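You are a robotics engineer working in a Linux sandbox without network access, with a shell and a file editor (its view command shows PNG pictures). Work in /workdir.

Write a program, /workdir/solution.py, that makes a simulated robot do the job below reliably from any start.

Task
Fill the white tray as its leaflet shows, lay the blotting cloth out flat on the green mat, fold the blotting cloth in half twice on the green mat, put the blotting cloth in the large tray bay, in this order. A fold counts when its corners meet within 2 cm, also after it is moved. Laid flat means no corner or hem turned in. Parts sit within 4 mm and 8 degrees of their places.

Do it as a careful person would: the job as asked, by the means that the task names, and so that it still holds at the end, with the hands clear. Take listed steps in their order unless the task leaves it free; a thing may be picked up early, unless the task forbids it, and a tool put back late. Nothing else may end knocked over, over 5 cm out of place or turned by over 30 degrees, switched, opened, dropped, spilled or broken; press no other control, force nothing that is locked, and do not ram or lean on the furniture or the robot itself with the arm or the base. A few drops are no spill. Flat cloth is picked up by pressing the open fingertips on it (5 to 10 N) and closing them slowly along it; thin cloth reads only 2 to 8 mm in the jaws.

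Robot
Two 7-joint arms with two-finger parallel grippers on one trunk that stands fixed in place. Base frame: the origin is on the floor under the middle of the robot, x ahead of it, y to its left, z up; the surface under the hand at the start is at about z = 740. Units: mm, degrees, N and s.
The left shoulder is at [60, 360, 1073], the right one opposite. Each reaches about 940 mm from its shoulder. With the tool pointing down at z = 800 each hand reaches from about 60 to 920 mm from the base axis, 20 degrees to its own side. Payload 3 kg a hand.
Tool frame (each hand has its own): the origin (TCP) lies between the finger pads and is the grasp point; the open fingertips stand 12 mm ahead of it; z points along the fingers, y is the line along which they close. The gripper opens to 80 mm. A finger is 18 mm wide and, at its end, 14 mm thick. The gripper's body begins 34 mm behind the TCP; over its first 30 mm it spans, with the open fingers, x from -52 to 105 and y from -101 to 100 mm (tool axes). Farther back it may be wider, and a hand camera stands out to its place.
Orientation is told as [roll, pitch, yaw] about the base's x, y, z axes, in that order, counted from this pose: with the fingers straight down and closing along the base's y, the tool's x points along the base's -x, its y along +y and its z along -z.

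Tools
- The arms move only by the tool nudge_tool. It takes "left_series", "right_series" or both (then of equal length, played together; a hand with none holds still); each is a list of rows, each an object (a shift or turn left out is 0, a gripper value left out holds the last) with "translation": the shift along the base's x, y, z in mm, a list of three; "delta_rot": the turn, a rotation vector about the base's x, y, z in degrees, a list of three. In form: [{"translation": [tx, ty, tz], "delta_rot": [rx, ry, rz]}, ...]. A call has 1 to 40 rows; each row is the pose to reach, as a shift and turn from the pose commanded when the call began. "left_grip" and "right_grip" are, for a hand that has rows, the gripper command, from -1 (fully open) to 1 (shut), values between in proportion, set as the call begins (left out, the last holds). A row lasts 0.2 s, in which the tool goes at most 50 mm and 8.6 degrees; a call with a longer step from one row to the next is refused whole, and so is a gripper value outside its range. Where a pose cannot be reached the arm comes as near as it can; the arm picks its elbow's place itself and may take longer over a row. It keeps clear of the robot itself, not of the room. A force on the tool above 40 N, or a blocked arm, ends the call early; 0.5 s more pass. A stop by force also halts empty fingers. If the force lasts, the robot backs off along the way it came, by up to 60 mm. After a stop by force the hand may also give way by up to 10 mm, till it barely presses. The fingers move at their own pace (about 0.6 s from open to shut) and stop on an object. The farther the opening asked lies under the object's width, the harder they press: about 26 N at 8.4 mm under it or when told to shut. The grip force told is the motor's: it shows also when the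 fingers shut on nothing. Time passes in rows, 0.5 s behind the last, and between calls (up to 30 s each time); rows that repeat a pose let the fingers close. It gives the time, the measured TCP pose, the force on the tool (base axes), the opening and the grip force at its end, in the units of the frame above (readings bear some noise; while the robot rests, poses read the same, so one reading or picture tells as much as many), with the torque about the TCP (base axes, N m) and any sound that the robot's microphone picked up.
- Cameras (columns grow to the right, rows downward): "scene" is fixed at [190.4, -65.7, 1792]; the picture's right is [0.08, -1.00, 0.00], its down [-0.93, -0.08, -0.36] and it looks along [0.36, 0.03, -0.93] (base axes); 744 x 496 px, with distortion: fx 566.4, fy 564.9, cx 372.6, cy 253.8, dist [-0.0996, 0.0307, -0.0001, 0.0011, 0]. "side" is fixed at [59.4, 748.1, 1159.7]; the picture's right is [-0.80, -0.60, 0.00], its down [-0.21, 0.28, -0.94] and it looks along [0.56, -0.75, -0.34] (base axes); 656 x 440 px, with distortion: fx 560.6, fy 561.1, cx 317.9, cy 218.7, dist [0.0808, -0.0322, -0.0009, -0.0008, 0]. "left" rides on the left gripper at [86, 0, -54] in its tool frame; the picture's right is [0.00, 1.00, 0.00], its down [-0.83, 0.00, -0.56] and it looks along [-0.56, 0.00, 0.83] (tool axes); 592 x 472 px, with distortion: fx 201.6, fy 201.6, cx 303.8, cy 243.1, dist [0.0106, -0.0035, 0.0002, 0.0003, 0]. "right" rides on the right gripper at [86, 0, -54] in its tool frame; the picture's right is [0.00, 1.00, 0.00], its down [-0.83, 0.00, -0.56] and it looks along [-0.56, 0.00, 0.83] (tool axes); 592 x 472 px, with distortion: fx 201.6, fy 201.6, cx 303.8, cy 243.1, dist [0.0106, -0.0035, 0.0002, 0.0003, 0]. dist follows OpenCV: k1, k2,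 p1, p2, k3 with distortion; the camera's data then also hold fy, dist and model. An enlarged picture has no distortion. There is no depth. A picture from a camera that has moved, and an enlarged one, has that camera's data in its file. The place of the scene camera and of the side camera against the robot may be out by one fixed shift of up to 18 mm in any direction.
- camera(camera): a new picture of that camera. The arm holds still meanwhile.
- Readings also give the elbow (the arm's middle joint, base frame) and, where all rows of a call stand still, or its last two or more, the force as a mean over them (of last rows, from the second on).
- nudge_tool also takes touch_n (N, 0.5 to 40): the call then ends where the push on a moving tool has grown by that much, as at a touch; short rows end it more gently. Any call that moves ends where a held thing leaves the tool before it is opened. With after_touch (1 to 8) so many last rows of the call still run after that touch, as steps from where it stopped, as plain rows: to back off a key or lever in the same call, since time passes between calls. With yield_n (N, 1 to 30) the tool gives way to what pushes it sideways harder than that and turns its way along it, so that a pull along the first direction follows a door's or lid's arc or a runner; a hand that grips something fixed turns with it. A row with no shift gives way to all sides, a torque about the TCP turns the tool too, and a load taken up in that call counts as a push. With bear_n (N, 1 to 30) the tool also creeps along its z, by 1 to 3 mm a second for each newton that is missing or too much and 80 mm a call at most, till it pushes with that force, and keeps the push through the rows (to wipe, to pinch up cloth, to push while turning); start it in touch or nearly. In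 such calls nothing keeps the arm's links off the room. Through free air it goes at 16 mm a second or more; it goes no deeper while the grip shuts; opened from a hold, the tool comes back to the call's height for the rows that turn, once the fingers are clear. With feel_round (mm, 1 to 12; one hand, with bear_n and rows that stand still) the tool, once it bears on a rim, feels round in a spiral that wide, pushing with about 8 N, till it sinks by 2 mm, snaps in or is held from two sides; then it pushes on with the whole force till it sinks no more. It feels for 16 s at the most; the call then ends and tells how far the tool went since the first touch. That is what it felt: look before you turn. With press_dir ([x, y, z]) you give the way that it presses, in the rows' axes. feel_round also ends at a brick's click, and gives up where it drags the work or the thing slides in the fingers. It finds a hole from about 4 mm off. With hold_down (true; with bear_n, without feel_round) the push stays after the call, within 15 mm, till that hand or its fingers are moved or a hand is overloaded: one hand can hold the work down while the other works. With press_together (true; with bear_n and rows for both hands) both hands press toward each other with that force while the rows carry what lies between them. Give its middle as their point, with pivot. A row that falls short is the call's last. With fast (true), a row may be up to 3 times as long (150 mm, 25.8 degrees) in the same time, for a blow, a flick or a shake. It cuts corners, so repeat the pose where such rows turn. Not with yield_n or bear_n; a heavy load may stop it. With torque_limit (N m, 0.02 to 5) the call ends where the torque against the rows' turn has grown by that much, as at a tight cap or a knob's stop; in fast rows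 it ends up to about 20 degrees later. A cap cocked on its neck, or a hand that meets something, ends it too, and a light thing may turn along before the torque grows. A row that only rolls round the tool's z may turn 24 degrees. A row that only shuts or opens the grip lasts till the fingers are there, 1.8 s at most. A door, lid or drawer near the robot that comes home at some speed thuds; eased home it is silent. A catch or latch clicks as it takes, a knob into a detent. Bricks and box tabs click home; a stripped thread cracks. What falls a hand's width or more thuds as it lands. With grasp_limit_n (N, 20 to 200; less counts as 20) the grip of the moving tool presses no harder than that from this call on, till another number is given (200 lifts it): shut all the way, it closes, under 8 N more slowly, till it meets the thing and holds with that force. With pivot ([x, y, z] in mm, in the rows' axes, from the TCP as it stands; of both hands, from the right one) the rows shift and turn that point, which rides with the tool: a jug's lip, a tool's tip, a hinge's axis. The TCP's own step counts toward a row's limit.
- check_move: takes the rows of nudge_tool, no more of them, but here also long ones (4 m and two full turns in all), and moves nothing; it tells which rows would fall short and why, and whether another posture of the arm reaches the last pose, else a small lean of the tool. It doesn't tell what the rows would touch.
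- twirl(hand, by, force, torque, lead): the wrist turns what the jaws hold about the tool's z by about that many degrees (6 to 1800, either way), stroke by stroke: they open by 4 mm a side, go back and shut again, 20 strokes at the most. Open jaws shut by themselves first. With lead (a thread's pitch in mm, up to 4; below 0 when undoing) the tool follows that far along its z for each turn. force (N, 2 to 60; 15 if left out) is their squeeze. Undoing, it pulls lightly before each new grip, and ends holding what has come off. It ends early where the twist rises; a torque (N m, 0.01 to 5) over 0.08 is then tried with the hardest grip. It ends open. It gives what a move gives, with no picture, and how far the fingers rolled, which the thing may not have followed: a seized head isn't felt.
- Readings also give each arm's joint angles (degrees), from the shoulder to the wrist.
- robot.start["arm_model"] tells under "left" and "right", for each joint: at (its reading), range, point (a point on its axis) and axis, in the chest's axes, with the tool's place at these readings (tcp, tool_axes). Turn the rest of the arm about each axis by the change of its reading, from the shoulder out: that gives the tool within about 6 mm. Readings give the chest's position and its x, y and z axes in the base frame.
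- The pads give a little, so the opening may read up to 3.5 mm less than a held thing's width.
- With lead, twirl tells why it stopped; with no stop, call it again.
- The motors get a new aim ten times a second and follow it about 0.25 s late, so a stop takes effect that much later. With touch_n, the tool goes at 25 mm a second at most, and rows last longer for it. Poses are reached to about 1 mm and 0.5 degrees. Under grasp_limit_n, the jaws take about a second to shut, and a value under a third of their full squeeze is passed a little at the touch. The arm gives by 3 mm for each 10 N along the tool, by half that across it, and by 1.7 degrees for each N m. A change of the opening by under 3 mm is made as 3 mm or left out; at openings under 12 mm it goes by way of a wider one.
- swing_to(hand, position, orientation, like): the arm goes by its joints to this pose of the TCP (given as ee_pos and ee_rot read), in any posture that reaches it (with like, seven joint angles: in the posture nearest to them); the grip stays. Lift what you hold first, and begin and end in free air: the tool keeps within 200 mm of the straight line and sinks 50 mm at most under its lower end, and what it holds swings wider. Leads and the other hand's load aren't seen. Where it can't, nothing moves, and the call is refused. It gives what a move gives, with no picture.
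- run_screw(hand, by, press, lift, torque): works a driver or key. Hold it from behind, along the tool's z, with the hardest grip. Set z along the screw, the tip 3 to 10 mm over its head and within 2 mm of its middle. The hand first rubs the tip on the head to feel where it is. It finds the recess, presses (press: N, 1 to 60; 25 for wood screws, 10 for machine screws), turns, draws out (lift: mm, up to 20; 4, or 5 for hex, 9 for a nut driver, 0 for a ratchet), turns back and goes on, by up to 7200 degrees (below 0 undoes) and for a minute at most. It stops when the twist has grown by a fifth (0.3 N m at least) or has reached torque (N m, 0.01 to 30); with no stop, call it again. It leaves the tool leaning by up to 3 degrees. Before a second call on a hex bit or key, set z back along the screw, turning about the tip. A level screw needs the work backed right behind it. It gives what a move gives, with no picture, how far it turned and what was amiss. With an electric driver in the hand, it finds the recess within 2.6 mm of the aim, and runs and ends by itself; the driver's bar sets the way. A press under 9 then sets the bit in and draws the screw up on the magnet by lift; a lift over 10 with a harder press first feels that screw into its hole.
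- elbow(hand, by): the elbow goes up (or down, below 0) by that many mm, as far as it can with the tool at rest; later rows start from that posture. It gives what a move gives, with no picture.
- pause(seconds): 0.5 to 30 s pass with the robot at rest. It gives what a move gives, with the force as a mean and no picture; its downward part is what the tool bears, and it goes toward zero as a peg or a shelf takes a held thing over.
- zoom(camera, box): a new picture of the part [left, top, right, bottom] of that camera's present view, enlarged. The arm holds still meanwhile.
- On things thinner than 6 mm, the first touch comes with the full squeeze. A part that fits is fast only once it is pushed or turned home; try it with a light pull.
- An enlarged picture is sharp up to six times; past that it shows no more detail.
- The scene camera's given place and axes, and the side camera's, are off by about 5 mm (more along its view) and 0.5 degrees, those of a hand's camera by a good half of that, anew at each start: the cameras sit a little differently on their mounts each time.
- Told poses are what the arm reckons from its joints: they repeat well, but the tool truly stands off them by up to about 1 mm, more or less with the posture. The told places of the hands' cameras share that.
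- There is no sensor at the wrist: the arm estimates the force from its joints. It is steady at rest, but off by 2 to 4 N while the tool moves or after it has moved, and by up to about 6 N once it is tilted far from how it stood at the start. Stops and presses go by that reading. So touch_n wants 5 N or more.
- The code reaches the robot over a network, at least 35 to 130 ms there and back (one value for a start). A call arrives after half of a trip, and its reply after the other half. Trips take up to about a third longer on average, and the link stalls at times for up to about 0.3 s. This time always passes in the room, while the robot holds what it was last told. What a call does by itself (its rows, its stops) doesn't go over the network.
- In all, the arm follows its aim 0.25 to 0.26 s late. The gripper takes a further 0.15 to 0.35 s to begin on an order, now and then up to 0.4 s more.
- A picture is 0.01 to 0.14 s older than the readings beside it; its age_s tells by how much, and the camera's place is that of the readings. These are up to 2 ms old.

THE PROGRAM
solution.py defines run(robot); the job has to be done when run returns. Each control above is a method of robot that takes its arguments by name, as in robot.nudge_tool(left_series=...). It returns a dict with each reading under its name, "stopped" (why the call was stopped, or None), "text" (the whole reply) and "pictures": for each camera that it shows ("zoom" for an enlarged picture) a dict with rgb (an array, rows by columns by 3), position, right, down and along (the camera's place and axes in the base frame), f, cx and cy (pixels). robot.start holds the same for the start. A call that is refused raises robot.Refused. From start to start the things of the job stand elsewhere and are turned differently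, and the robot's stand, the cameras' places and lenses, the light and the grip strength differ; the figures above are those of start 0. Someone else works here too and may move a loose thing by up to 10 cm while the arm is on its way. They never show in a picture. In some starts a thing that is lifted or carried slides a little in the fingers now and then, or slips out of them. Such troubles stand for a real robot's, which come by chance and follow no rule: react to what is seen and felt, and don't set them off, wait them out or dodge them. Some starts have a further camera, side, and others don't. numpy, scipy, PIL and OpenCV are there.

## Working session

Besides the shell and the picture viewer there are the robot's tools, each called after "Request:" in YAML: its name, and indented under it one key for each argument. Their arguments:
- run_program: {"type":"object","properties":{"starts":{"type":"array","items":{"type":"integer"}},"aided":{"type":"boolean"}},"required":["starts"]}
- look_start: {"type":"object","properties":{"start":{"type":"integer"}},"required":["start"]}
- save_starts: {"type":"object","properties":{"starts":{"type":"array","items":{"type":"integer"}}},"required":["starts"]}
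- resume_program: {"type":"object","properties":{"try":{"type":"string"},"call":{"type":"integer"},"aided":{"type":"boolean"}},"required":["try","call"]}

Start 0 reads:
time_s: 0.0
left_ee_pos: [544.4, 380.8, 1056.2]
left_ee_rot: [0.0, 0.0, 0.0]
left_wrist_force: [0.0, 0.0, 0.0]
left_ft_torque: [0.0, 0.0, 0.0]
left_width: 80.2
left_finger_force: 0.0
left_joint angles: [-1.6, -9.7, -0.8, 132.0, -0.2, 57.7, -2.4]
left_elbow: [88.1, 362.1, 1398.1]
right_ee_pos: [525.8, -118.9, 1064.4]
right_ee_rot: [0.0, 0.0, 0.0]
right_wrist_force: [0.0, 0.0, 0.0]
right_ft_torque: [0.0, 0.0, 0.0]
right_width: 80.2
right_finger_force: 0.0
right_joint angles: [21.4, -3.5, 5.9, 123.7, 0.4, 59.8, 27.1]
right_elbow: [115.0, -329.0, 1393.1]
chest position: [0.2, 0.1, 1073.1]
chest axes: [[1.0, -0.0002, 0.0], [0.0002, 1.0, 0.0], [0.0, 0.0, 1.0]]
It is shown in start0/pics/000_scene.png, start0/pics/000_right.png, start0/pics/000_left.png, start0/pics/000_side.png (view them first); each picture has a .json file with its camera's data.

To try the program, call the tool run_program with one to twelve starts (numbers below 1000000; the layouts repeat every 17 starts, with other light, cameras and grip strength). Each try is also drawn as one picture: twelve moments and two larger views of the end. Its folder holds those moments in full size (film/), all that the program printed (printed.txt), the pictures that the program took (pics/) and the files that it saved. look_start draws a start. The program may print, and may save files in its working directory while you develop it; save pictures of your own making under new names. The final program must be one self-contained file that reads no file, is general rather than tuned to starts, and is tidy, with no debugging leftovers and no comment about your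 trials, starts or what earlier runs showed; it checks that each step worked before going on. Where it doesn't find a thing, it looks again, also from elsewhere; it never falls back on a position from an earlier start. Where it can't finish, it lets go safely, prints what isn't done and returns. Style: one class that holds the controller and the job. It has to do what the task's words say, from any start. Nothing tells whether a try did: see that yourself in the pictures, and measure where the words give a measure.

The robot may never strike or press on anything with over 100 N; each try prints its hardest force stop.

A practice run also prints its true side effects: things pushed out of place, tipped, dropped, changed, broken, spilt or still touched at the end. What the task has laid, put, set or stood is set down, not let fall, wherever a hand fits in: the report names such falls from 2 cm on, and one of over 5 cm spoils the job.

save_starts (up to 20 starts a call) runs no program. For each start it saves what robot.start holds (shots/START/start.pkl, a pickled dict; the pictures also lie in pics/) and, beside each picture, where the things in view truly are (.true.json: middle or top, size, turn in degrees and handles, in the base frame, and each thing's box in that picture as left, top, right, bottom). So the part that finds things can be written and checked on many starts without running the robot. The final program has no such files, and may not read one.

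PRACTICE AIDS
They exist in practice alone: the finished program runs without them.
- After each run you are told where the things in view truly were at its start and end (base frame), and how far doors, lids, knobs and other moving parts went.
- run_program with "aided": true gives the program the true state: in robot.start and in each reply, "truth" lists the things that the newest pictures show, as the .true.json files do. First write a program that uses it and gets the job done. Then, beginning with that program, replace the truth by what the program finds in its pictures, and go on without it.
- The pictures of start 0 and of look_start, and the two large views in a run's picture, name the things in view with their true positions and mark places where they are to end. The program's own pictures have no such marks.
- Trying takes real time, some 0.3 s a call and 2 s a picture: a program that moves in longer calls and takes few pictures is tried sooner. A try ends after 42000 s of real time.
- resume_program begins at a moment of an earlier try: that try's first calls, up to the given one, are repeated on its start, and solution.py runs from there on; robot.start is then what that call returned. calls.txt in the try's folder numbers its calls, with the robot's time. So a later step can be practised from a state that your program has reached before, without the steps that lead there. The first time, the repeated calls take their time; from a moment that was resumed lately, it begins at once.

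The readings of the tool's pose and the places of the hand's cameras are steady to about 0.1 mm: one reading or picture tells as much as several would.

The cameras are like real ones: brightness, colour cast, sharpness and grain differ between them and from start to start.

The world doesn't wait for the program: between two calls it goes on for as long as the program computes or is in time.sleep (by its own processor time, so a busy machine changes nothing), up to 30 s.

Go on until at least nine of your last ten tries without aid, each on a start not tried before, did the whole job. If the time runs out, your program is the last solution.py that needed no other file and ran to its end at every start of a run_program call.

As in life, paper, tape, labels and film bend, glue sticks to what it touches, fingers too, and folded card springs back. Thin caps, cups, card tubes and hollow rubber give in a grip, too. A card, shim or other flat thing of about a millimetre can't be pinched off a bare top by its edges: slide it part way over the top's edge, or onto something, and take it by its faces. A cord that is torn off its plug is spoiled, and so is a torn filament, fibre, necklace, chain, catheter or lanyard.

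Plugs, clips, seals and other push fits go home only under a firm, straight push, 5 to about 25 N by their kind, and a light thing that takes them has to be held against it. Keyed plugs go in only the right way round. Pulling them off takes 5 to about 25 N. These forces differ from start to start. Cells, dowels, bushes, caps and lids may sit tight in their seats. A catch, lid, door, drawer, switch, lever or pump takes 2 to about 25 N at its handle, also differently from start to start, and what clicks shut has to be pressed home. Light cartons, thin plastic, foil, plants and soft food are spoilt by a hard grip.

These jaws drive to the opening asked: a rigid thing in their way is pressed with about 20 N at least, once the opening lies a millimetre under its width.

```bash
cd /workdir; ls -laR . | head -60; for f in start0/pics/*.json; do echo $f; cat $f; echo; done; nproc; free -g; python3 -V
```

```text
.:
total 16
drwxr-xr-x  4 agent agent 4096 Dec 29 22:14 .
drwxr-xr-x 22 root  root  4096 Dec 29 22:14 ..
drwxr-xr-x  2 agent agent 4096 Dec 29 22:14 pics
drwxr-xr-x  3 agent agent 4096 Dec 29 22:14 start0

./pics:
total 8
drwxr-xr-x 2 agent agent 4096 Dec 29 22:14 .
drwxr-xr-x 4 agent agent 4096 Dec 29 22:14 ..

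./start0:
total 12
drwxr-xr-x 3 agent agent 4096 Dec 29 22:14 .
drwxr-xr-x 4 agent agent 4096 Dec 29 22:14 ..
drwxr-xr-x 2 agent agent 4096 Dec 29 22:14 pics

./start0/pics:
total 1736
drwxr-xr-x 2 agent agent   4096 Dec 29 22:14 .
drwxr-xr-x 3 agent agent   4096 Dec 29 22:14 ..
-rw-r--r-- 1 agent agent    272 Jan  1  1970 000_left.json
-rw-r--r-- 1 agent agent 330091 Jan  1  1970 000_left.png
-rw-r--r-- 1 agent agent    273 Jan  1  1970 000_right.json
-rw-r--r-- 1 agent agent 435114 Jan  1  1970 000_right.png
-rw-r--r-- 1 agent agent    274 Jan  1  1970 000_scene.json
-rw-r--r-- 1 agent agent 495552 Jan  1  1970 000_scene.png
-rw-r--r-- 1 agent agent    274 Jan  1  1970 000_side.json
-rw-r--r-- 1 agent agent 485863 Jan  1  1970 000_side.png
start0/pics/000_left.json
{"position": [457.5, 381.2, 1110.4], "right": [0.0017, 1.0, -0.0009], "down": [0.8275, -0.001, 0.5615], "along": [0.5615, -0.0017, -0.8275], "f": 201.6, "cx": 303.8, "cy": 243.1, "fy": 201.6, "dist": [0.0106, -0.0035, 0.0002, 0.0003, 0], "model": "radial", "age_s": 0.047}
start0/pics/000_right.json
{"position": [439.8, -118.2, 1118.2], "right": [0.0008, 1.0, -0.001], "down": [0.8269, -0.0001, 0.5622], "along": [0.5622, -0.0012, -0.8269], "f": 201.6, "cx": 303.8, "cy": 243.1, "fy": 201.6, "dist": [0.0106, -0.0035, 0.0002, 0.0003, 0], "model": "radial", "age_s": 0.048}
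start0/pics/000_scene.json
{"position": [190.4, -65.7, 1792.0], "right": [0.0809, -0.9967, 0.0], "down": [-0.9296, -0.0755, -0.3608], "along": [0.3596, 0.0292, -0.9327], "f": 566.4, "cx": 372.6, "cy": 253.8, "fy": 564.9, "dist": [-0.0996, 0.0307, -0.0001, 0.0011, 0], "model": "radial", "age_s": 0.05}
start0/pics/000_side.json
{"position": [59.4, 748.1, 1159.7], "right": [-0.8027, -0.5963, 0.0], "down": [-0.2052, 0.2762, -0.939], "along": [0.5599, -0.7537, -0.344], "f": 560.6, "cx": 317.9, "cy": 218.7, "fy": 561.1, "dist": [0.0808, -0.0322, -0.0009, -0.0008, 0], "model": "radial", "age_s": 0.047}
2
               total        used        free      shared  buff/cache   available
Mem:               3           0           3           0           0           3
Swap:              0           0           0
Python 3.13.15
```

View /workdir/start0/pics/000_scene.png

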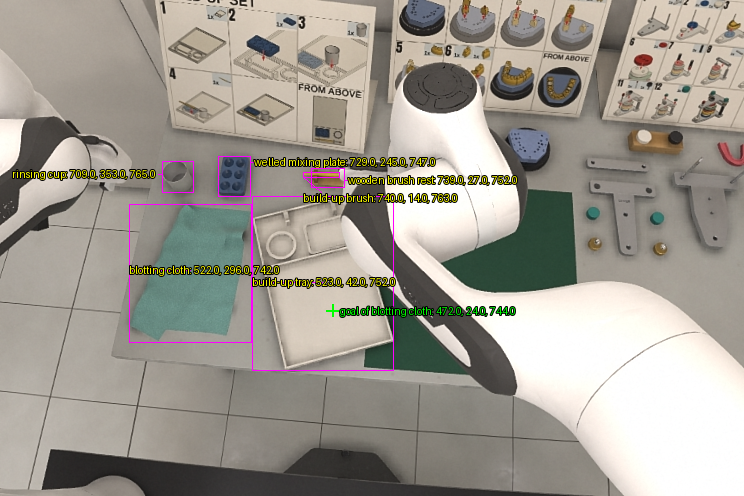

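View /workdir/start0/pics/000_right.png

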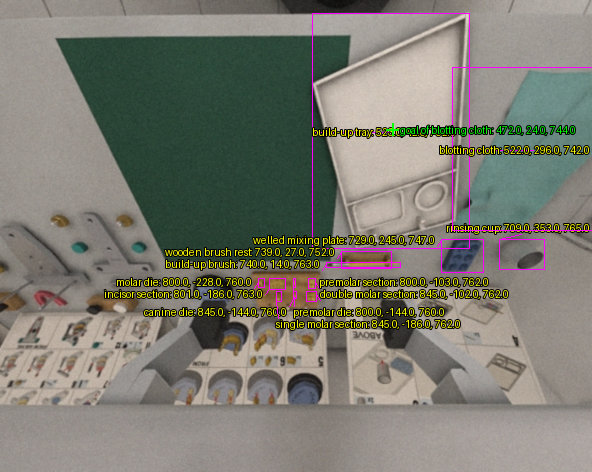

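View /workdir/start0/pics/000_left.png

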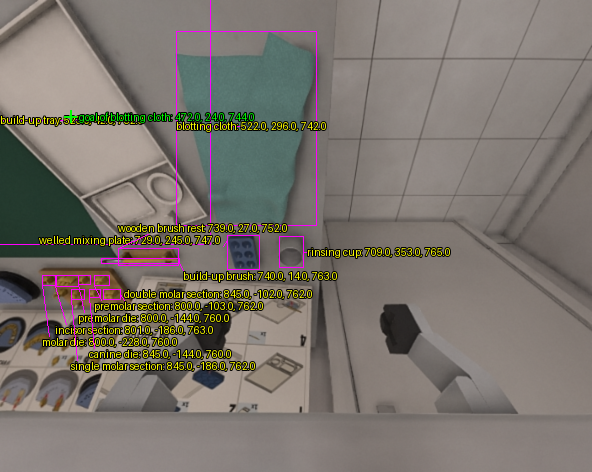

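View /workdir/start0/pics/000_side.png

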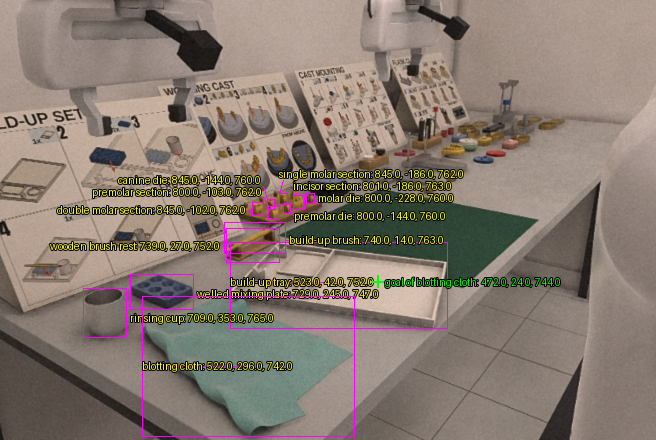

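Request:
save_starts:
  starts: [0,1,2,3,4,5,6,7,8,9,10,11,12,13,14,15,16]

```text
shots/0: start.pkl, pics/000_scene.true.json, pics/000_right.true.json, pics/000_left.true.json, pics/000_side.true.json
shots/1: start.pkl, pics/000_scene.true.json, pics/000_right.true.json, pics/000_left.true.json, pics/000_side.true.json
shots/2: start.pkl, pics/000_scene.true.json, pics/000_right.true.json, pics/000_left.true.json, pics/000_side.true.json
shots/3: start.pkl, pics/000_scene.true.json, pics/000_right.true.json, pics/000_left.true.json, pics/000_side.true.json
shots/4: start.pkl, pics/000_scene.true.json, pics/000_right.true.json, pics/000_left.true.json, pics/000_side.true.json
shots/5: start.pkl, pics/000_scene.true.json, pics/000_right.true.json, pics/000_left.true.json, pics/000_side.true.json
shots/6: start.pkl, pics/000_scene.true.json, pics/000_right.true.json, pics/000_left.true.json, pics/000_side.true.json
shots/7: start.pkl, pics/000_scene.true.json, pics/000_right.true.json, pics/000_left.true.json, pics/000_side.true.json
shots/8: start.pkl, pics/000_scene.true.json, pics/000_right.true.json, pics/000_left.true.json, pics/000_side.true.json
shots/9: start.pkl, pics/000_scene.true.json, pics/000_right.true.json, pics/000_left.true.json, pics/000_side.true.json
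shots/10: start.pkl, pics/000_scene.true.json, pics/000_right.true.json, pics/000_left.true.json, pics/000_side.true.json
shots/11: start.pkl, pics/000_scene.true.json, pics/000_right.true.json, pics/000_left.true.json, pics/000_side.true.json
shots/12: start.pkl, pics/000_scene.true.json, pics/000_right.true.json, pics/000_left.true.json, pics/000_side.true.json
shots/13: start.pkl, pics/000_scene.true.json, pics/000_right.true.json, pics/000_left.true.json, pics/000_side.true.json
shots/14: start.pkl, pics/000_scene.true.json, pics/000_right.true.json, pics/000_left.true.json, pics/000_side.true.json
shots/15: start.pkl, pics/000_scene.true.json, pics/000_right.true.json, pics/000_left.true.json, pics/000_side.true.json
shots/16: start.pkl, pics/000_scene.true.json, pics/000_right.true.json, pics/000_left.true.json, pics/000_side.true.json
```

```bash
cd /workdir; ls shots/0 shots/0/pics; cat shots/0/pics/000_scene.true.json; echo; python3 -c "
import pickle
d=pickle.load(open('shots/0/start.pkl','rb'))
for k,v in d.items():
    if k=='pictures':
        for c,p in v.items(): print(c,{a:(b.shape if hasattr(b,'shape') and a=='rgb' else b) for a,b in p.items()})
    else: print(k,repr(v))
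"
```

```text
shots/0:
pics
start.pkl

shots/0/pics:
000_left.json
000_left.png
000_left.true.json
000_right.json
000_right.png
000_right.true.json
000_scene.json
000_scene.png
000_scene.true.json
000_side.json
000_side.png
000_side.true.json
{"time_s": 0.0, "things": [{"name": "build-up tray", "centre": [523.0, 42.0, 752.0], "size": [204.0, 310.0, 25.0], "yaw": 110.0, "tilt": 0, "foot_top_z": [740.0, 765.0], "box": [252, 196, 393, 370]}, {"name": "welled mixing plate", "centre": [729.0, 245.0, 747.0], "size": [85.0, 55.0, 15.0], "yaw": 1.0, "tilt": 0, "foot_top_z": [740.0, 755.0], "box": [218, 156, 250, 196]}, {"name": "rinsing cup", "centre": [709.0, 353.0, 765.0], "size": [50.0, 49.0, 50.0], "yaw": -118.0, "tilt": 0, "foot_top_z": [740.0, 790.0], "box": [162, 161, 193, 192]}, {"name": "build-up brush", "centre": [740.0, 14.0, 763.0], "size": [170.0, 9.0, 9.0], "yaw": -89.0, "tilt": 1, "foot_top_z": [756.0, 769.0], "box": [303, 172, 339, 177]}, {"name": "blotting cloth", "centre": [522.0, 296.0, 742.0], "corners": [[659.0, 332.0, 741.0], [402.0, 395.0, 741.0], [398.0, 206.0, 741.0], [655.0, 198.0, 741.0]], "top_z": 757.0, "own_corners": [[376.0, 333.0, 741.0], [398.0, 206.0, 741.0], [655.0, 198.0, 741.0], [606.0, 227.0, 752.0]], "lies_open": 0.59, "box": [129, 204, 251, 342]}, {"name": "green mat", "top": [555.0, -255.0, 740.0], "size": [400.0, 390.0], "yaw": -90.0}, {"name": "large tray bay", "top": [472.0, 24.0, 744.0], "size": [192.0, 190.0], "yaw": 110.0}, {"name": "premolar section", "centre": [800.0, -103.0, 762.0], "size": [16.0, 15.0, 32.0], "yaw": -90.0, "tilt": 0, "foot_top_z": [746.0, 778.0]}, {"name": "premolar die", "centre": [800.0, -144.0, 760.0], "size": [7.0, 14.0, 28.0], "yaw": -90.0, "tilt": 0, "foot_top_z": [746.0, 774.0]}, {"name": "wooden brush rest",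 "centre": [739.0, 27.0, 752.0], "size": [115.0, 32.0, 25.0], "yaw": -89.0, "tilt": 0, "foot_top_z": [740.0, 765.0], "box": [311, 168, 344, 187]}, {"name": "incisor section", "centre": [801.0, -186.0, 763.0], "size": [37.0, 17.0, 34.0], "yaw": -90.0, "tilt": 0, "foot_top_z": [746.0, 780.0]}, {"name": "molar die", "centre": [800.0, -228.0, 760.0], "size": [11.0, 14.0, 28.0], "yaw": -90.0, "tilt": 0, "foot_top_z": [746.0, 774.0]}, {"name": "double molar section", "centre": [845.0, -102.0, 762.0], "size": [22.0, 15.0, 32.0], "yaw": -90.0, "tilt": 0, "foot_top_z": [746.0, 778.0]}, {"name": "canine die", "centre": [845.0, -144.0, 760.0], "size": [10.0, 15.0, 28.0], "yaw": -90.0, "tilt": 0, "foot_top_z": [746.0, 774.0]}, {"name": "single molar section", "centre": [845.0, -186.0, 762.0], "size": [10.0, 14.0, 32.0], "yaw": -90.0, "tilt": 0, "foot_top_z": [746.0, 778.0]}]}
stopped None
text 'time_s: 0.0\nleft_ee_pos: [544.4, 380.8, 1056.2]\nleft_ee_rot: [0.0, 0.0, 0.0]\nleft_wrist_force: [0.0, 0.0, 0.0]\nleft_ft_torque: [0.0, 0.0, 0.0]\nleft_width: 80.2\nleft_finger_force: 0.0\nleft_joint angles: [-1.6, -9.7, -0.8, 132.0, -0.2, 57.7, -2.4]\nleft_elbow: [88.1, 362.1, 1398.1]\nright_ee_pos: [525.8, -118.9, 1064.4]\nright_ee_rot: [0.0, 0.0, 0.0]\nright_wrist_force: [0.0, 0.0, 0.0]\nright_ft_torque: [0.0, 0.0, 0.0]\nright_width: 80.2\nright_finger_force: 0.0\nright_joint angles: [21.4, -3.5, 5.9, 123.7, 0.4, 59.8, 27.1]\nright_elbow: [115.0, -329.0, 1393.1]\nchest position: [0.2, 0.1, 1073.1]\nchest axes: [[1.0, -0.0002, 0.0], [0.0002, 1.0, 0.0], [0.0, 0.0, 1.0]]'
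time_s 0.0
left_ee_pos [544.4, 380.8, 1056.2]
left_ee_rot [0.0, 0.0, 0.0]
left_wrist_force [0.0, 0.0, 0.0]
left_ft_torque [0.0, 0.0, 0.0]
left_width 80.2
left_finger_force 0.0
left_joint angles [-1.6, -9.7, -0.8, 132.0, -0.2, 57.7, -2.4]
left_elbow [88.1, 362.1, 1398.1]
right_ee_pos [525.8, -118.9, 1064.4]
right_ee_rot [0.0, 0.0, 0.0]
right_wrist_force [0.0, 0.0, 0.0]
right_ft_torque [0.0, 0.0, 0.0]
right_width 80.2
right_finger_force 0.0
right_joint angles [21.4, -3.5, 5.9, 123.7, 0.4, 59.8, 27.1]
right_elbow [115.0, -329.0, 1393.1]
chest position [0.2, 0.1, 1073.1]
chest axes [[1.0, -0.0002, 0.0], [0.0002, 1.0, 0.0], [0.0, 0.0, 1.0]]
scene {'position': array([ 190.4,  -65.7, 1792. ]), 'right': array([ 0.0809, -0.9967,  0.    ]), 'down': array([-0.9296, -0.0755, -0.3608]), 'along': array([ 0.3596,  0.0292, -0.9327]), 'f': 566.4, 'cx': 372.6, 'cy': 253.8, 'fy': 564.9, 'dist': array([-0.0996,  0.0307, -0.0001,  0.0011,  0.    ]), 'model': 'radial', 'age_s': 0.05, 'rgb': (496, 744, 3)}
right {'position': array([ 439.8, -118.2, 1118.2]), 'right': array([ 8.e-04,  1.e+00, -1.e-03]), 'down': array([ 8.269e-01, -1.000e-04,  5.622e-01]), 'along': array([ 0.5622, -0.0012, -0.8269]), 'f': 201.6, 'cx': 303.8, 'cy': 243.1, 'fy': 201.6, 'dist': array([ 0.0106, -0.0035,  0.0002,  0.0003,  0.    ]), 'model': 'radial', 'age_s': 0.048, 'rgb': (472, 592, 3)}
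left {'position': array([ 457.5,  381.2, 1110.4]), 'right': array([ 1.7e-03,  1.0e+00, -9.0e-04]), 'down': array([ 0.8275, -0.001 ,  0.5615]), 'along': array([ 0.5615, -0.0017, -0.8275]), 'f': 201.6, 'cx': 303.8, 'cy': 243.1, 'fy': 201.6, 'dist': array([ 0.0106, -0.0035,  0.0002,  0.0003,  0.    ]), 'model': 'radial', 'age_s': 0.047, 'rgb': (472, 592, 3)}
side {'position': array([  59.4,  748.1, 1159.7]), 'right': array([-0.8027, -0.5963,  0.    ]), 'down': array([-0.2052,  0.2762, -0.939 ]), 'along': array([ 0.5599, -0.7537, -0.344 ]), 'f': 560.6, 'cx': 317.9, 'cy': 218.7, 'fy': 561.1, 'dist': array([ 0.0808, -0.0322, -0.0009, -0.0008,  0.    ]), 'model': 'radial', 'age_s': 0.047, 'rgb': (440, 656, 3)}
arm_model {'left': {'at': [-1.61, -9.71, -0.84, 131.97, -0.17, 57.75, -2.38], 'range': [[-164.0, 164.0], [-99.0, 99.0], [-164.0, 164.0], [6.0, 174.0], [-164.0, 164.0], [-33.0, 179.0], [-209.0, 119.0]], 'point': [[60.0, 360.0, 0.0], [60.0, 360.0, 0.0], [6.7, 358.5, 311.5], [87.9, 362.0, 325.4], [456.4, 377.3, 190.2], [456.4, 377.3, 190.2], [544.3, 381.0, 83.2]], 'axis': [[0.0, 0.0, -1.0], [-0.0282, 0.9996, 0.0], [0.1687, 0.0048, -0.9857], [-0.0425, 0.9991, -0.0025], [-0.8449, -0.0346, 0.5338], [-0.0409, 0.9992, 0.0001], [0.0002, -0.0001, 1.0]], 'slides': [False, False, False, False, False, False, False], 'tcp': [544.3, 381.0, -16.8], 'tool_axes': [[-1.0, 0.0006, 0.0002], [0.0006, 1.0, 0.0001], [-0.0002, 0.0001, -1.0]]}, 'right': {'at': [21.39, -3.51, 5.88, 123.7, 0.38, 59.76, 27.06], 'range': [[-164.0, 164.0], [-99.0, 99.0], [-164.0, 164.0], [6.0, 174.0], [-164.0, 164.0], [-33.0, 179.0], [-209.0, 119.0]], 'point': [[60.0, -360.0, 0.0], [60.0, -360.0, 0.0], [42.0, -367.0, 315.4], [115.2, -329.3, 320.4], [447.4, -159.0, 198.5], [447.4, -159.0, 198.5], [525.9, -119.0, 91.5]],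 'axis': [[0.0, 0.0, 1.0], [-0.3647, 0.9311, 0.0], [-0.0569, -0.0223, 0.9981], [-0.458, 0.8889, -0.0063], [0.7696, 0.393, -0.5032], [-0.4551, 0.8905, -0.0005], [0.0007, -0.0002, -1.0]], 'slides': [False, False, False, False, False, False, False], 'tcp': [525.9, -119.0, -8.5], 'tool_axes': [[-1.0, -0.0001, -0.0007], [-0.0001, 1.0, -0.0002], [0.0007, -0.0002, -1.0]]}}
```

```bash
cd /workdir; cat > summ.py <<'E'
import pickle,json,glob
import numpy as np, cv2
ims=[]
for s in range(17):
    d=pickle.load(open(f'shots/{s}/start.pkl','rb'))
    T={}
    for f in glob.glob(f'shots/{s}/pics/*.true.json'):
        for t in json.load(open(f))['things']: T[t['name']]=t
    print('==',s,list(d['pictures']),d['left_ee_pos'],d['right_ee_pos'],d['chest position'],d['pictures']['scene']['position'],d['pictures']['scene']['rgb'].shape,d['pictures']['scene']['f'],d['pictures']['left']['f'],d['pictures']['left']['rgb'].shape)
    for n,t in T.items():
        if 'section' in n or ' die' in n: continue
        t={k:v for k,v in t.items() if k not in('name','box','tilt')}
        print('  ',n,json.dumps(t).replace('.0','').replace('"',''))
    im=d['pictures']['scene']['rgb'][:,:,::-1].copy()
    im=cv2.resize(im,(744,496)); cv2.putText(im,str(s),(10,480),0,1.2,(0,0,255),2)
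    ims.append(im)
ims.append(ims[0]*0)
for k in range(3):
    a=ims[k*6:k*6+6]
    cv2.imwrite(f'/tmp/m{k}.png',np.vstack([np.hstack(a[i:i+2]) for i in (0,2,4)]))
E
python3 summ.py
```

```text
== 0 ['scene', 'right', 'left', 'side'] [544.4, 380.8, 1056.2] [525.8, -118.9, 1064.4] [0.2, 0.1, 1073.1] [ 190.4  -65.7 1792. ] (496, 744, 3) 566.4 201.6 (472, 592, 3)
   build-up tray {centre: [523, 42, 752], size: [204, 310, 25], yaw: 110, foot_top_z: [740, 765]}
   welled mixing plate {centre: [729, 245, 747], size: [85, 55, 15], yaw: 1, foot_top_z: [740, 755]}
   rinsing cup {centre: [709, 353, 765], size: [50, 49, 50], yaw: -118, foot_top_z: [740, 790]}
   build-up brush {centre: [740, 14, 763], size: [170, 9, 9], yaw: -89, foot_top_z: [756, 769]}
   blotting cloth {centre: [522, 296, 742], corners: [[659, 332, 741], [402, 395, 741], [398, 206, 741], [655, 198, 741]], top_z: 757, own_corners: [[376, 333, 741], [398, 206, 741], [655, 198, 741], [606, 227, 752]], lies_open: 0.59}
   green mat {top: [555, -255, 740], size: [400, 390], yaw: -90}
   large tray bay {top: [472, 24, 744], size: [192, 190], yaw: 110}
   wooden brush rest {centre: [739, 27, 752], size: [115, 32, 25], yaw: -89, foot_top_z: [740, 765]}
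== 1 ['scene', 'right', 'left', 'side'] [452.1, 253.1, 976.3] [623.2, -151.1, 1067.8] [-0.1, -0.1, 1072.9] [ 341.1   76.9 1805.2] (496, 744, 3) 572.4 201.6 (472, 592, 3)
   build-up tray {centre: [572, -49, 752], size: [204, 310, 25], yaw: -157, foot_top_z: [740, 765]}
   welled mixing plate {centre: [748, 207, 747], size: [85, 55, 15], yaw: -87, foot_top_z: [740, 755]}
   rinsing cup {centre: [746, 304, 765], size: [50, 49, 50], yaw: 85, foot_top_z: [740, 790]}
   build-up brush {centre: [816, 158, 744], size: [170, 9, 9], yaw: 83, foot_top_z: [738, 751]}
   blotting cloth {centre: [567, 256, 742], corners: [[707, 168, 741], [701, 303, 741], [440, 345, 741], [450, 156, 741]], top_z: 757, own_corners: [[418, 282, 741], [450, 156, 741], [707, 168, 741], [656, 193, 752]], lies_open: 0.6}
   green mat {top: [605, -305, 740], size: [400, 390], yaw: -90}
   large tray bay {top: [593, -99, 744], size: [192, 190], yaw: -157}
   wooden brush rest {centre: [781, 74, 752], size: [115, 32, 25], yaw: -101, foot_top_z: [740, 765]}
   die rack {centre: [895, -215, 753], size: [170, 132, 26], yaw: -90, foot_top_z: [740, 766]}
== 2 ['scene', 'right', 'left', 'side'] [484.7, 307.9, 1065.5] [596.0, -225.4, 1063.9] [0.2, -0.1, 1072.8] [ 286.7 -108.3 1794.3] (496, 744, 3) 559.6 201.6 (472, 592, 3)
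   build-up tray {centre: [582, -47, 752], size: [204, 310, 25], yaw: 15, foot_top_z: [740, 765]}
   welled mixing plate {centre: [757, 234, 747], size: [85, 55, 15], yaw: -91, foot_top_z: [740, 755]}
   rinsing cup {centre: [817, 324, 765], size: [50, 49, 50], yaw: -179, foot_top_z: [740, 790]}
   build-up brush {centre: [823, 192, 744], size: [170, 9, 9], yaw: -97, foot_top_z: [738, 751]}
   blotting cloth {centre: [572, 246, 742], corners: [[709, 282, 741], [452, 345, 741], [448, 156, 741], [705, 148, 741]], top_z: 757, own_corners: [[426, 283, 741], [448, 156, 741], [705, 148, 741], [656, 177, 752]], lies_open: 0.59}
   green mat {top: [605, -305, 740], size: [400, 390], yaw: -90}
   large tray bay {top: [568, 5, 744], size: [192, 190], yaw: 15}
   die rack {centre: [895, -215, 753], size: [170, 132, 26], yaw: -90, foot_top_z: [740, 766]}
== 3 ['scene', 'right', 'left', 'side'] [512.8, 176.5, 1010.6] [484.4, -233.6, 1058.3] [0.0, -0.0, 1073.0] [ 230.6 -315.5 1792.8] (496, 744, 3) 357.7 201.6 (472, 592, 3)
   build-up tray {centre: [418, -139, 752], size: [204, 310, 25], yaw: 174, foot_top_z: [740, 765]}
   welled mixing plate {centre: [666, 179, 747], size: [85, 55, 15], yaw: 90, foot_top_z: [740, 755]}
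   rinsing cup {centre: [685, 291, 765], size: [50, 49, 50], yaw: 95, foot_top_z: [740, 790]}
   build-up brush {centre: [669, 133, 759], size: [170, 9, 9], yaw: 117, foot_top_z: [738, 780]}
   blotting cloth {centre: [404, 193, 743], corners: [[542, 227, 742], [286, 293, 741], [279, 105, 741], [535, 93, 741]], top_z: 758, own_corners: [[260, 232, 741], [279, 105, 741], [535, 93, 741], [487, 123, 752]], lies_open: 0.59}
   green mat {top: [455, -355, 740], size: [400, 390], yaw: -90}
   large tray bay {top: [413, -193, 744], size: [192, 190], yaw: 174}
   wooden brush rest {centre: [645, -23, 752], size: [115, 32, 25], yaw: -90, foot_top_z: [740, 765]}
   build-up tray leaflet {centre: [865, 75, 873], size: [420, 193, 265], yaw: -96, foot_top_z: [740, 1005]}
== 4 ['scene', 'right', 'left', 'side'] [457.0, 289.2, 993.1] [621.2, -201.5, 995.9] [0.1, 0.1, 1073.1] [ 294.3 -104.3 1787.8] (496, 744, 3) 589.0 201.6 (472, 592, 3)
   build-up tray {centre: [592, 47, 752], size: [204, 310, 25], yaw: -88, foot_top_z: [740, 765]}
   welled mixing plate {centre: [740, 251, 747], size: [85, 55, 15], yaw: -92, foot_top_z: [740, 755]}
   rinsing cup {centre: [810, 332, 765], size: [50, 49, 50], yaw: -3, foot_top_z: [740, 790]}
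   build-up brush {centre: [838, 33, 763], size: [170, 9, 9], yaw: -80, foot_top_z: [756, 769]}
   blotting cloth {centre: [566, 302, 742], corners: [[706, 215, 741], [700, 350, 741], [438, 390, 741], [449, 201, 741]], top_z: 758, own_corners: [[417, 328, 741], [449, 201, 741], [706, 215, 741], [655, 240, 752]], lies_open: 0.59}
   green mat {top: [605, -255, 740], size: [400, 390], yaw: -90}
   large tray bay {top: [646, 49, 744], size: [192, 190], yaw: -88}
   die rack {centre: [895, -165, 753], size: [170, 132, 26], yaw: -90, foot_top_z: [740, 766]}
== 5 ['scene', 'right', 'left', 'side'] [598.0, 326.2, 999.9] [521.4, -88.5, 998.2] [-0.1, 0.1, 1073.0] [ 3.6500e+02 -1.7000e+00  1.8527e+03] (496, 744, 3) 512.1 201.6 (472, 592, 3)
   build-up tray {centre: [523, -11, 752], size: [204, 310, 25], yaw: 85, foot_top_z: [740, 765]}
   welled mixing plate {centre: [746, 240, 747], size: [85, 55, 15], yaw: -90, foot_top_z: [740, 755]}
   rinsing cup {centre: [715, 365, 765], size: [50, 49, 50], yaw: -61, foot_top_z: [740, 790]}
   build-up brush {centre: [758, 158, 753], size: [170, 9, 9], yaw: -81, foot_top_z: [737, 769]}
   blotting cloth {centre: [522, 296, 742], corners: [[659, 332, 741], [402, 395, 741], [398, 206, 741], [655, 198, 741]], top_z: 757, own_corners: [[376, 333, 741], [398, 206, 741], [655, 198, 741], [606, 227, 752]], lies_open: 0.59}
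   green mat {top: [555, -255, 740], size: [400, 390], yaw: -90}
   large tray bay {top: [470, -6, 744], size: [192, 190], yaw: 85}
   build-up tray leaflet {centre: [894, 176, 873], size: [420, 193, 265], yaw: -88, foot_top_z: [740, 1005]}
   wooden brush rest {centre: [745, 77, 752], size: [115, 32, 25], yaw: -90, foot_top_z: [740, 765]}
== 6 ['scene', 'right', 'left', 'side'] [445.5, 331.2, 1031.0] [652.2, -146.8, 975.7] [-0.0, -0.1, 1073.0] [ 309.2    4.4 1802.4] (496, 744, 3) 578.6 201.6 (472, 592, 3)
   build-up tray {centre: [590, 57, 752], size: [204, 310, 25], yaw: -89, foot_top_z: [740, 765]}
   welled mixing plate {centre: [766, 308, 747], size: [85, 55, 15], yaw: 26, foot_top_z: [740, 755]}
   rinsing cup {centre: [797, 404, 765], size: [50, 49, 50], yaw: 142, foot_top_z: [740, 790]}
   build-up brush {centre: [841, 77, 744], size: [170, 9, 9], yaw: 104, foot_top_z: [737, 752]}
   blotting cloth {centre: [576, 355, 743], corners: [[715, 385, 741], [462, 459, 741], [448, 271, 741], [704, 251, 741]], top_z: 758, own_corners: [[433, 399, 741], [448, 271, 741], [704, 251, 741], [657, 282, 752]], lies_open: 0.6}
   green mat {top: [605, -205, 740], size: [400, 390], yaw: -90}
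   large tray bay {top: [644, 58, 744], size: [192, 190], yaw: -89}
   die rack {centre: [895, -115, 753], size: [170, 132, 26], yaw: -90, foot_top_z: [740, 766]}
== 7 ['scene', 'right', 'left', 'side'] [597.5, 267.8, 989.2] [532.8, -235.5, 980.9] [-0.1, -0.0, 1073.1] [ 471.8 -202.1 1841.4] (496, 744, 3) 363.0 201.6 (472, 592, 3)
   build-up tray {centre: [591, -134, 752], size: [204, 310, 25], yaw: -156, foot_top_z: [740, 765]}
   welled mixing plate {centre: [820, 153, 747], size: [85, 55, 15], yaw: 34, foot_top_z: [740, 755]}
   rinsing cup {centre: [709, 309, 765], size: [50, 49, 50], yaw: 28, foot_top_z: [740, 790]}
   build-up brush {centre: [838, -40, 763], size: [170, 9, 9], yaw: -116, foot_top_z: [756, 769]}
   blotting cloth {centre: [555, 192, 743], corners: [[692, 229, 741], [435, 290, 741], [431, 101, 741], [688, 95, 741]], top_z: 758, own_corners: [[409, 230, 741], [431, 101, 741], [688, 95, 741], [638, 123, 753]], lies_open: 0.59}
   green mat {top: [605, -355, 740], size: [400, 390], yaw: -90}
   large tray bay {top: [614, -183, 744], size: [192, 190], yaw: -156}
   die rack {centre: [895, -265, 753], size: [170, 132, 26], yaw: -90, foot_top_z: [740, 766]}
== 8 ['scene', 'right', 'left', 'side'] [437.7, 296.1, 1016.5] [530.6, -174.0, 1057.8] [-0.1, 0.2, 1073.0] [ 327.9 -200.2 1797.1] (496, 744, 3) 368.7 201.6 (472, 592, 3)
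   build-up tray {centre: [520, 41, 752], size: [204, 310, 25], yaw: -91, foot_top_z: [740, 765]}
   welled mixing plate {centre: [721, 221, 747], size: [85, 55, 15], yaw: -92, foot_top_z: [740, 755]}
   rinsing cup {centre: [765, 334, 765], size: [50, 49, 50], yaw: -135, foot_top_z: [740, 790]}
   build-up brush {centre: [799, 104, 760], size: [170, 9, 9], yaw: -86, foot_top_z: [738, 783]}
   blotting cloth {centre: [500, 298, 742], corners: [[635, 204, 741], [636, 340, 741], [377, 393, 741], [378, 204, 741]], top_z: 757, own_corners: [[354, 331, 741], [378, 204, 741], [635, 204, 741], [586, 232, 752]], lies_open: 0.6}
   green mat {top: [555, -255, 740], size: [400, 390], yaw: -90}
   large tray bay {top: [574, 40, 744], size: [192, 190], yaw: -91}
   die rack {centre: [845, -165, 753], size: [170, 132, 26], yaw: -90, foot_top_z: [740, 766]}
== 9 ['scene', 'right', 'left', 'side'] [516.0, 347.1, 1014.3] [586.9, -159.5, 1014.1] [-0.0, 0.1, 1072.9] [ 415.5   40.  1829.6] (496, 744, 3) 422.3 201.6 (472, 592, 3)
   build-up tray {centre: [577, -73, 752], size: [204, 310, 25], yaw: -14, foot_top_z: [740, 765]}
   welled mixing plate {centre: [812, 237, 747], size: [85, 55, 15], yaw: -107, foot_top_z: [740, 755]}
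   rinsing cup {centre: [778, 344, 765], size: [50, 49, 50], yaw: -141, foot_top_z: [740, 790]}
   build-up brush {centre: [847, 148, 744], size: [170, 9, 9], yaw: 91, foot_top_z: [738, 751]}
   blotting cloth {centre: [562, 254, 742], corners: [[702, 275, 741], [454, 366, 741], [428, 179, 741], [682, 142, 741]], top_z: 757, own_corners: [[421, 309, 741], [428, 179, 741], [682, 142, 741], [638, 176, 752]], lies_open: 0.59}
   green mat {top: [605, -305, 740], size: [400, 390], yaw: -90}
   large tray bay {top: [591, -20, 744], size: [192, 190], yaw: -14}
   wooden brush rest {centre: [795, 27, 752], size: [115, 32, 25], yaw: -90, foot_top_z: [740, 765]}
   die rack {centre: [895, -215, 753], size: [170, 132, 26], yaw: -90, foot_top_z: [740, 766]}
== 10 ['scene', 'right', 'left', 'side'] [493.0, 221.9, 986.0] [515.9, -203.7, 1074.5] [0.1, -0.1, 1073.2] [  32.5 -256.6 2106.5] (496, 744, 3) 614.9 201.6 (472, 592, 3)
   build-up tray {centre: [529, -44, 752], size: [204, 310, 25], yaw: 89, foot_top_z: [740, 765]}
   welled mixing plate {centre: [750, 101, 747], size: [85, 55, 15], yaw: -105, foot_top_z: [740, 755]}
   rinsing cup {centre: [703, 217, 765], size: [50, 49, 50], yaw: 73, foot_top_z: [740, 790]}
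   build-up brush {centre: [779, 215, 744], size: [170, 9, 9], yaw: 101, foot_top_z: [736, 752]}
   blotting cloth {centre: [522, 196, 742], corners: [[659, 232, 741], [402, 295, 741], [398, 106, 741], [655, 98, 741]], top_z: 757, own_corners: [[376, 233, 741], [398, 106, 741], [655, 98, 741], [606, 127, 752]], lies_open: 0.59}
   green mat {top: [555, -355, 740], size: [400, 390], yaw: -90}
   large tray bay {top: [475, -43, 744], size: [192, 190], yaw: 89}
   wooden brush rest {centre: [745, -23, 752], size: [115, 32, 25], yaw: -90, foot_top_z: [740, 765]}
== 11 ['scene', 'right', 'left', 'side'] [582.2, 325.6, 1065.7] [572.3, -94.5, 1001.8] [0.1, 0.0, 1072.9] [ 191.9  -42.8 2116.9] (496, 744, 3) 614.9 201.6 (472, 592, 3)
   build-up tray {centre: [600, 23, 752], size: [204, 310, 25], yaw: -5, foot_top_z: [740, 765]}
   welled mixing plate {centre: [748, 247, 747], size: [85, 55, 15], yaw: -93, foot_top_z: [740, 755]}
   rinsing cup {centre: [821, 361, 765], size: [50, 49, 50], yaw: -118, foot_top_z: [740, 790]}
   build-up brush {centre: [785, 105, 744], size: [170, 9, 9], yaw: 120, foot_top_z: [738, 751]}
   blotting cloth {centre: [572, 296, 742], corners: [[709, 333, 741], [452, 395, 741], [448, 206, 741], [705, 199, 741]], top_z: 757, own_corners: [[426, 334, 741], [448, 206, 741], [705, 199, 741], [656, 227, 752]], lies_open: 0.59}
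   green mat {top: [605, -255, 740], size: [400, 390], yaw: -90}
   large tray bay {top: [605, 77, 744], size: [192, 190], yaw: -5}
   wooden brush rest {centre: [782, 29, 752], size: [115, 32, 25], yaw: -73, foot_top_z: [740, 765]}
   die rack {centre: [895, -165, 753], size: [170, 132, 26], yaw: -90, foot_top_z: [740, 766]}
== 12 ['scene', 'right', 'left', 'side'] [391.0, 348.4, 1075.6] [635.4, -122.8, 1074.7] [0.1, -0.1, 1073.1] [ 345.7  -79.6 1815.3] (496, 744, 3) 488.7 201.6 (472, 592, 3)
   build-up tray {centre: [508, 62, 752], size: [204, 310, 25], yaw: 163, foot_top_z: [740, 765]}
   welled mixing plate {centre: [711, 270, 747], size: [85, 55, 15], yaw: 176, foot_top_z: [740, 755]}
   rinsing cup {centre: [763, 403, 765], size: [50, 49, 50], yaw: -57, foot_top_z: [740, 790]}
   build-up brush {centre: [771, 117, 763], size: [170, 9, 9], yaw: -108, foot_top_z: [756, 769]}
   blotting cloth {centre: [500, 361, 743], corners: [[639, 387, 741], [388, 467, 741], [371, 277, 741], [625, 253, 741]], top_z: 757, own_corners: [[359, 408, 741], [371, 277, 741], [625, 253, 741], [578, 286, 752]], lies_open: 0.6}
   green mat {top: [555, -205, 740], size: [400, 390], yaw: -90}
   large tray bay {top: [492, 10, 744], size: [192, 190], yaw: 163}
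   die rack {centre: [845, -115, 753], size: [170, 132, 26], yaw: -90, foot_top_z: [740, 766]}
== 13 ['scene', 'right', 'left', 'side'] [506.8, 348.7, 1013.4] [408.8, -34.9, 1059.6] [-0.1, 0.1, 1073.0] [ 442.9  -87.3 1844. ] (496, 744, 3) 375.3 201.6 (472, 592, 3)
   build-up tray {centre: [472, 48, 752], size: [204, 310, 25], yaw: 28, foot_top_z: [740, 765]}
   welled mixing plate {centre: [705, 303, 747], size: [85, 55, 15], yaw: -78, foot_top_z: [740, 755]}
   rinsing cup {centre: [669, 415, 765], size: [50, 49, 50], yaw: -75, foot_top_z: [740, 790]}
   build-up brush {centre: [733, 176, 744], size: [170, 9, 9], yaw: 84, foot_top_z: [738, 751]}
   blotting cloth {centre: [481, 355, 742], corners: [[620, 386, 741], [366, 459, 741], [354, 270, 741], [610, 251, 741]], top_z: 758, own_corners: [[337, 399, 741], [354, 270, 741], [610, 251, 741], [562, 282, 752]], lies_open: 0.6}
   green mat {top: [505, -205, 740], size: [400, 390], yaw: -90}
   large tray bay {top: [447, 95, 744], size: [192, 190], yaw: 28}
   wooden brush rest {centre: [695, 127, 752], size: [115, 32, 25], yaw: -90, foot_top_z: [740, 765]}
   build-up tray leaflet {centre: [870, 233, 873], size: [420, 193, 265], yaw: -91, foot_top_z: [740, 1005]}
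== 14 ['scene', 'right', 'left', 'side'] [590.8, 291.9, 1056.6] [556.5, -261.1, 1025.6] [-0.1, 0.1, 1072.9] [ 191.   -72.7 1786.2] (496, 744, 3) 571.3 201.6 (472, 592, 3)
   build-up tray {centre: [515, -18, 752], size: [204, 310, 25], yaw: -90, foot_top_z: [740, 765]}
   welled mixing plate {centre: [719, 164, 747], size: [85, 55, 15], yaw: -109, foot_top_z: [740, 755]}
   rinsing cup {centre: [754, 265, 765], size: [50, 49, 50], yaw: 149, foot_top_z: [740, 790]}
   build-up brush {centre: [743, -4, 763], size: [170, 9, 9], yaw: -84, foot_top_z: [756, 769]}
   blotting cloth {centre: [537, 209, 743], corners: [[672, 116, 741], [673, 252, 741], [413, 303, 741], [417, 114, 741]], top_z: 757, own_corners: [[391, 241, 741], [417, 114, 741], [672, 116, 741], [624, 144, 752]], lies_open: 0.6}
   green mat {top: [555, -355, 740], size: [400, 390], yaw: -90}
   large tray bay {top: [569, -18, 744], size: [192, 190], yaw: -90}
   die rack {centre: [845, -265, 753], size: [170, 132, 26], yaw: -90, foot_top_z: [740, 766]}
== 15 ['scene', 'right', 'left', 'side'] [609.3, 269.4, 1074.9] [552.1, -307.5, 1020.3] [0.1, -0.1, 1072.9] [ 326.3  -93.2 1823.7] (496, 744, 3) 503.2 201.6 (472, 592, 3)
   build-up tray {centre: [574, -115, 752], size: [204, 310, 25], yaw: 2, foot_top_z: [740, 765]}
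   welled mixing plate {centre: [762, 104, 753], size: [85, 55, 15], yaw: 171, foot_top_z: [740, 765]}
   rinsing cup {centre: [727, 219, 765], size: [50, 49, 50], yaw: -79, foot_top_z: [740, 790]}
   build-up brush {centre: [784, 53, 745], size: [170, 9, 9], yaw: 76, foot_top_z: [738, 751]}
   blotting cloth {centre: [504, 161, 743], corners: [[642, 193, 741], [387, 263, 741], [377, 74, 741], [633, 59, 741]], top_z: 757, own_corners: [[359, 203, 741], [377, 74, 741], [633, 59, 741], [585, 90, 753]], lies_open: 0.6}
   green mat {top: [555, -405, 740], size: [400, 390], yaw: -90}
   large tray bay {top: [572, -61, 744], size: [192, 190], yaw: 2}
   wooden brush rest {centre: [739, -85, 752], size: [115, 32, 25], yaw: -95, foot_top_z: [740, 765]}
== 16 ['scene', 'right', 'left', 'side'] [416.1, 336.0, 1061.7] [508.3, -79.4, 1014.2] [-0.1, 0.2, 1073.0] [ 383.6   95.4 1841.3] (496, 744, 3) 493.4 201.6 (472, 592, 3)
   build-up tray {centre: [527, 12, 752], size: [204, 310, 25], yaw: 91, foot_top_z: [740, 765]}
   welled mixing plate {centre: [750, 255, 747], size: [85, 55, 15], yaw: 7, foot_top_z: [740, 755]}
   rinsing cup {centre: [780, 422, 765], size: [50, 49, 50], yaw: 87, foot_top_z: [740, 790]}
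   build-up brush {centre: [783, 64, 744], size: [170, 9, 9], yaw: 66, foot_top_z: [737, 752]}
   blotting cloth {centre: [536, 361, 742], corners: [[674, 398, 741], [416, 460, 741], [411, 271, 741], [668, 263, 741]], top_z: 757, own_corners: [[390, 400, 741], [411, 271, 741], [668, 263, 741], [619, 292, 752]], lies_open: 0.6}
   green mat {top: [555, -205, 740], size: [400, 390], yaw: -90}
   large tray bay {top: [473, 11, 744], size: [192, 190], yaw: 91}
   wooden brush rest {centre: [764, 129, 752], size: [115, 32, 25], yaw: -97, foot_top_z: [740, 765]}
   die rack {centre: [845, -115, 753], size: [170, 132, 26], yaw: -90, foot_top_z: [740, 766]}
```

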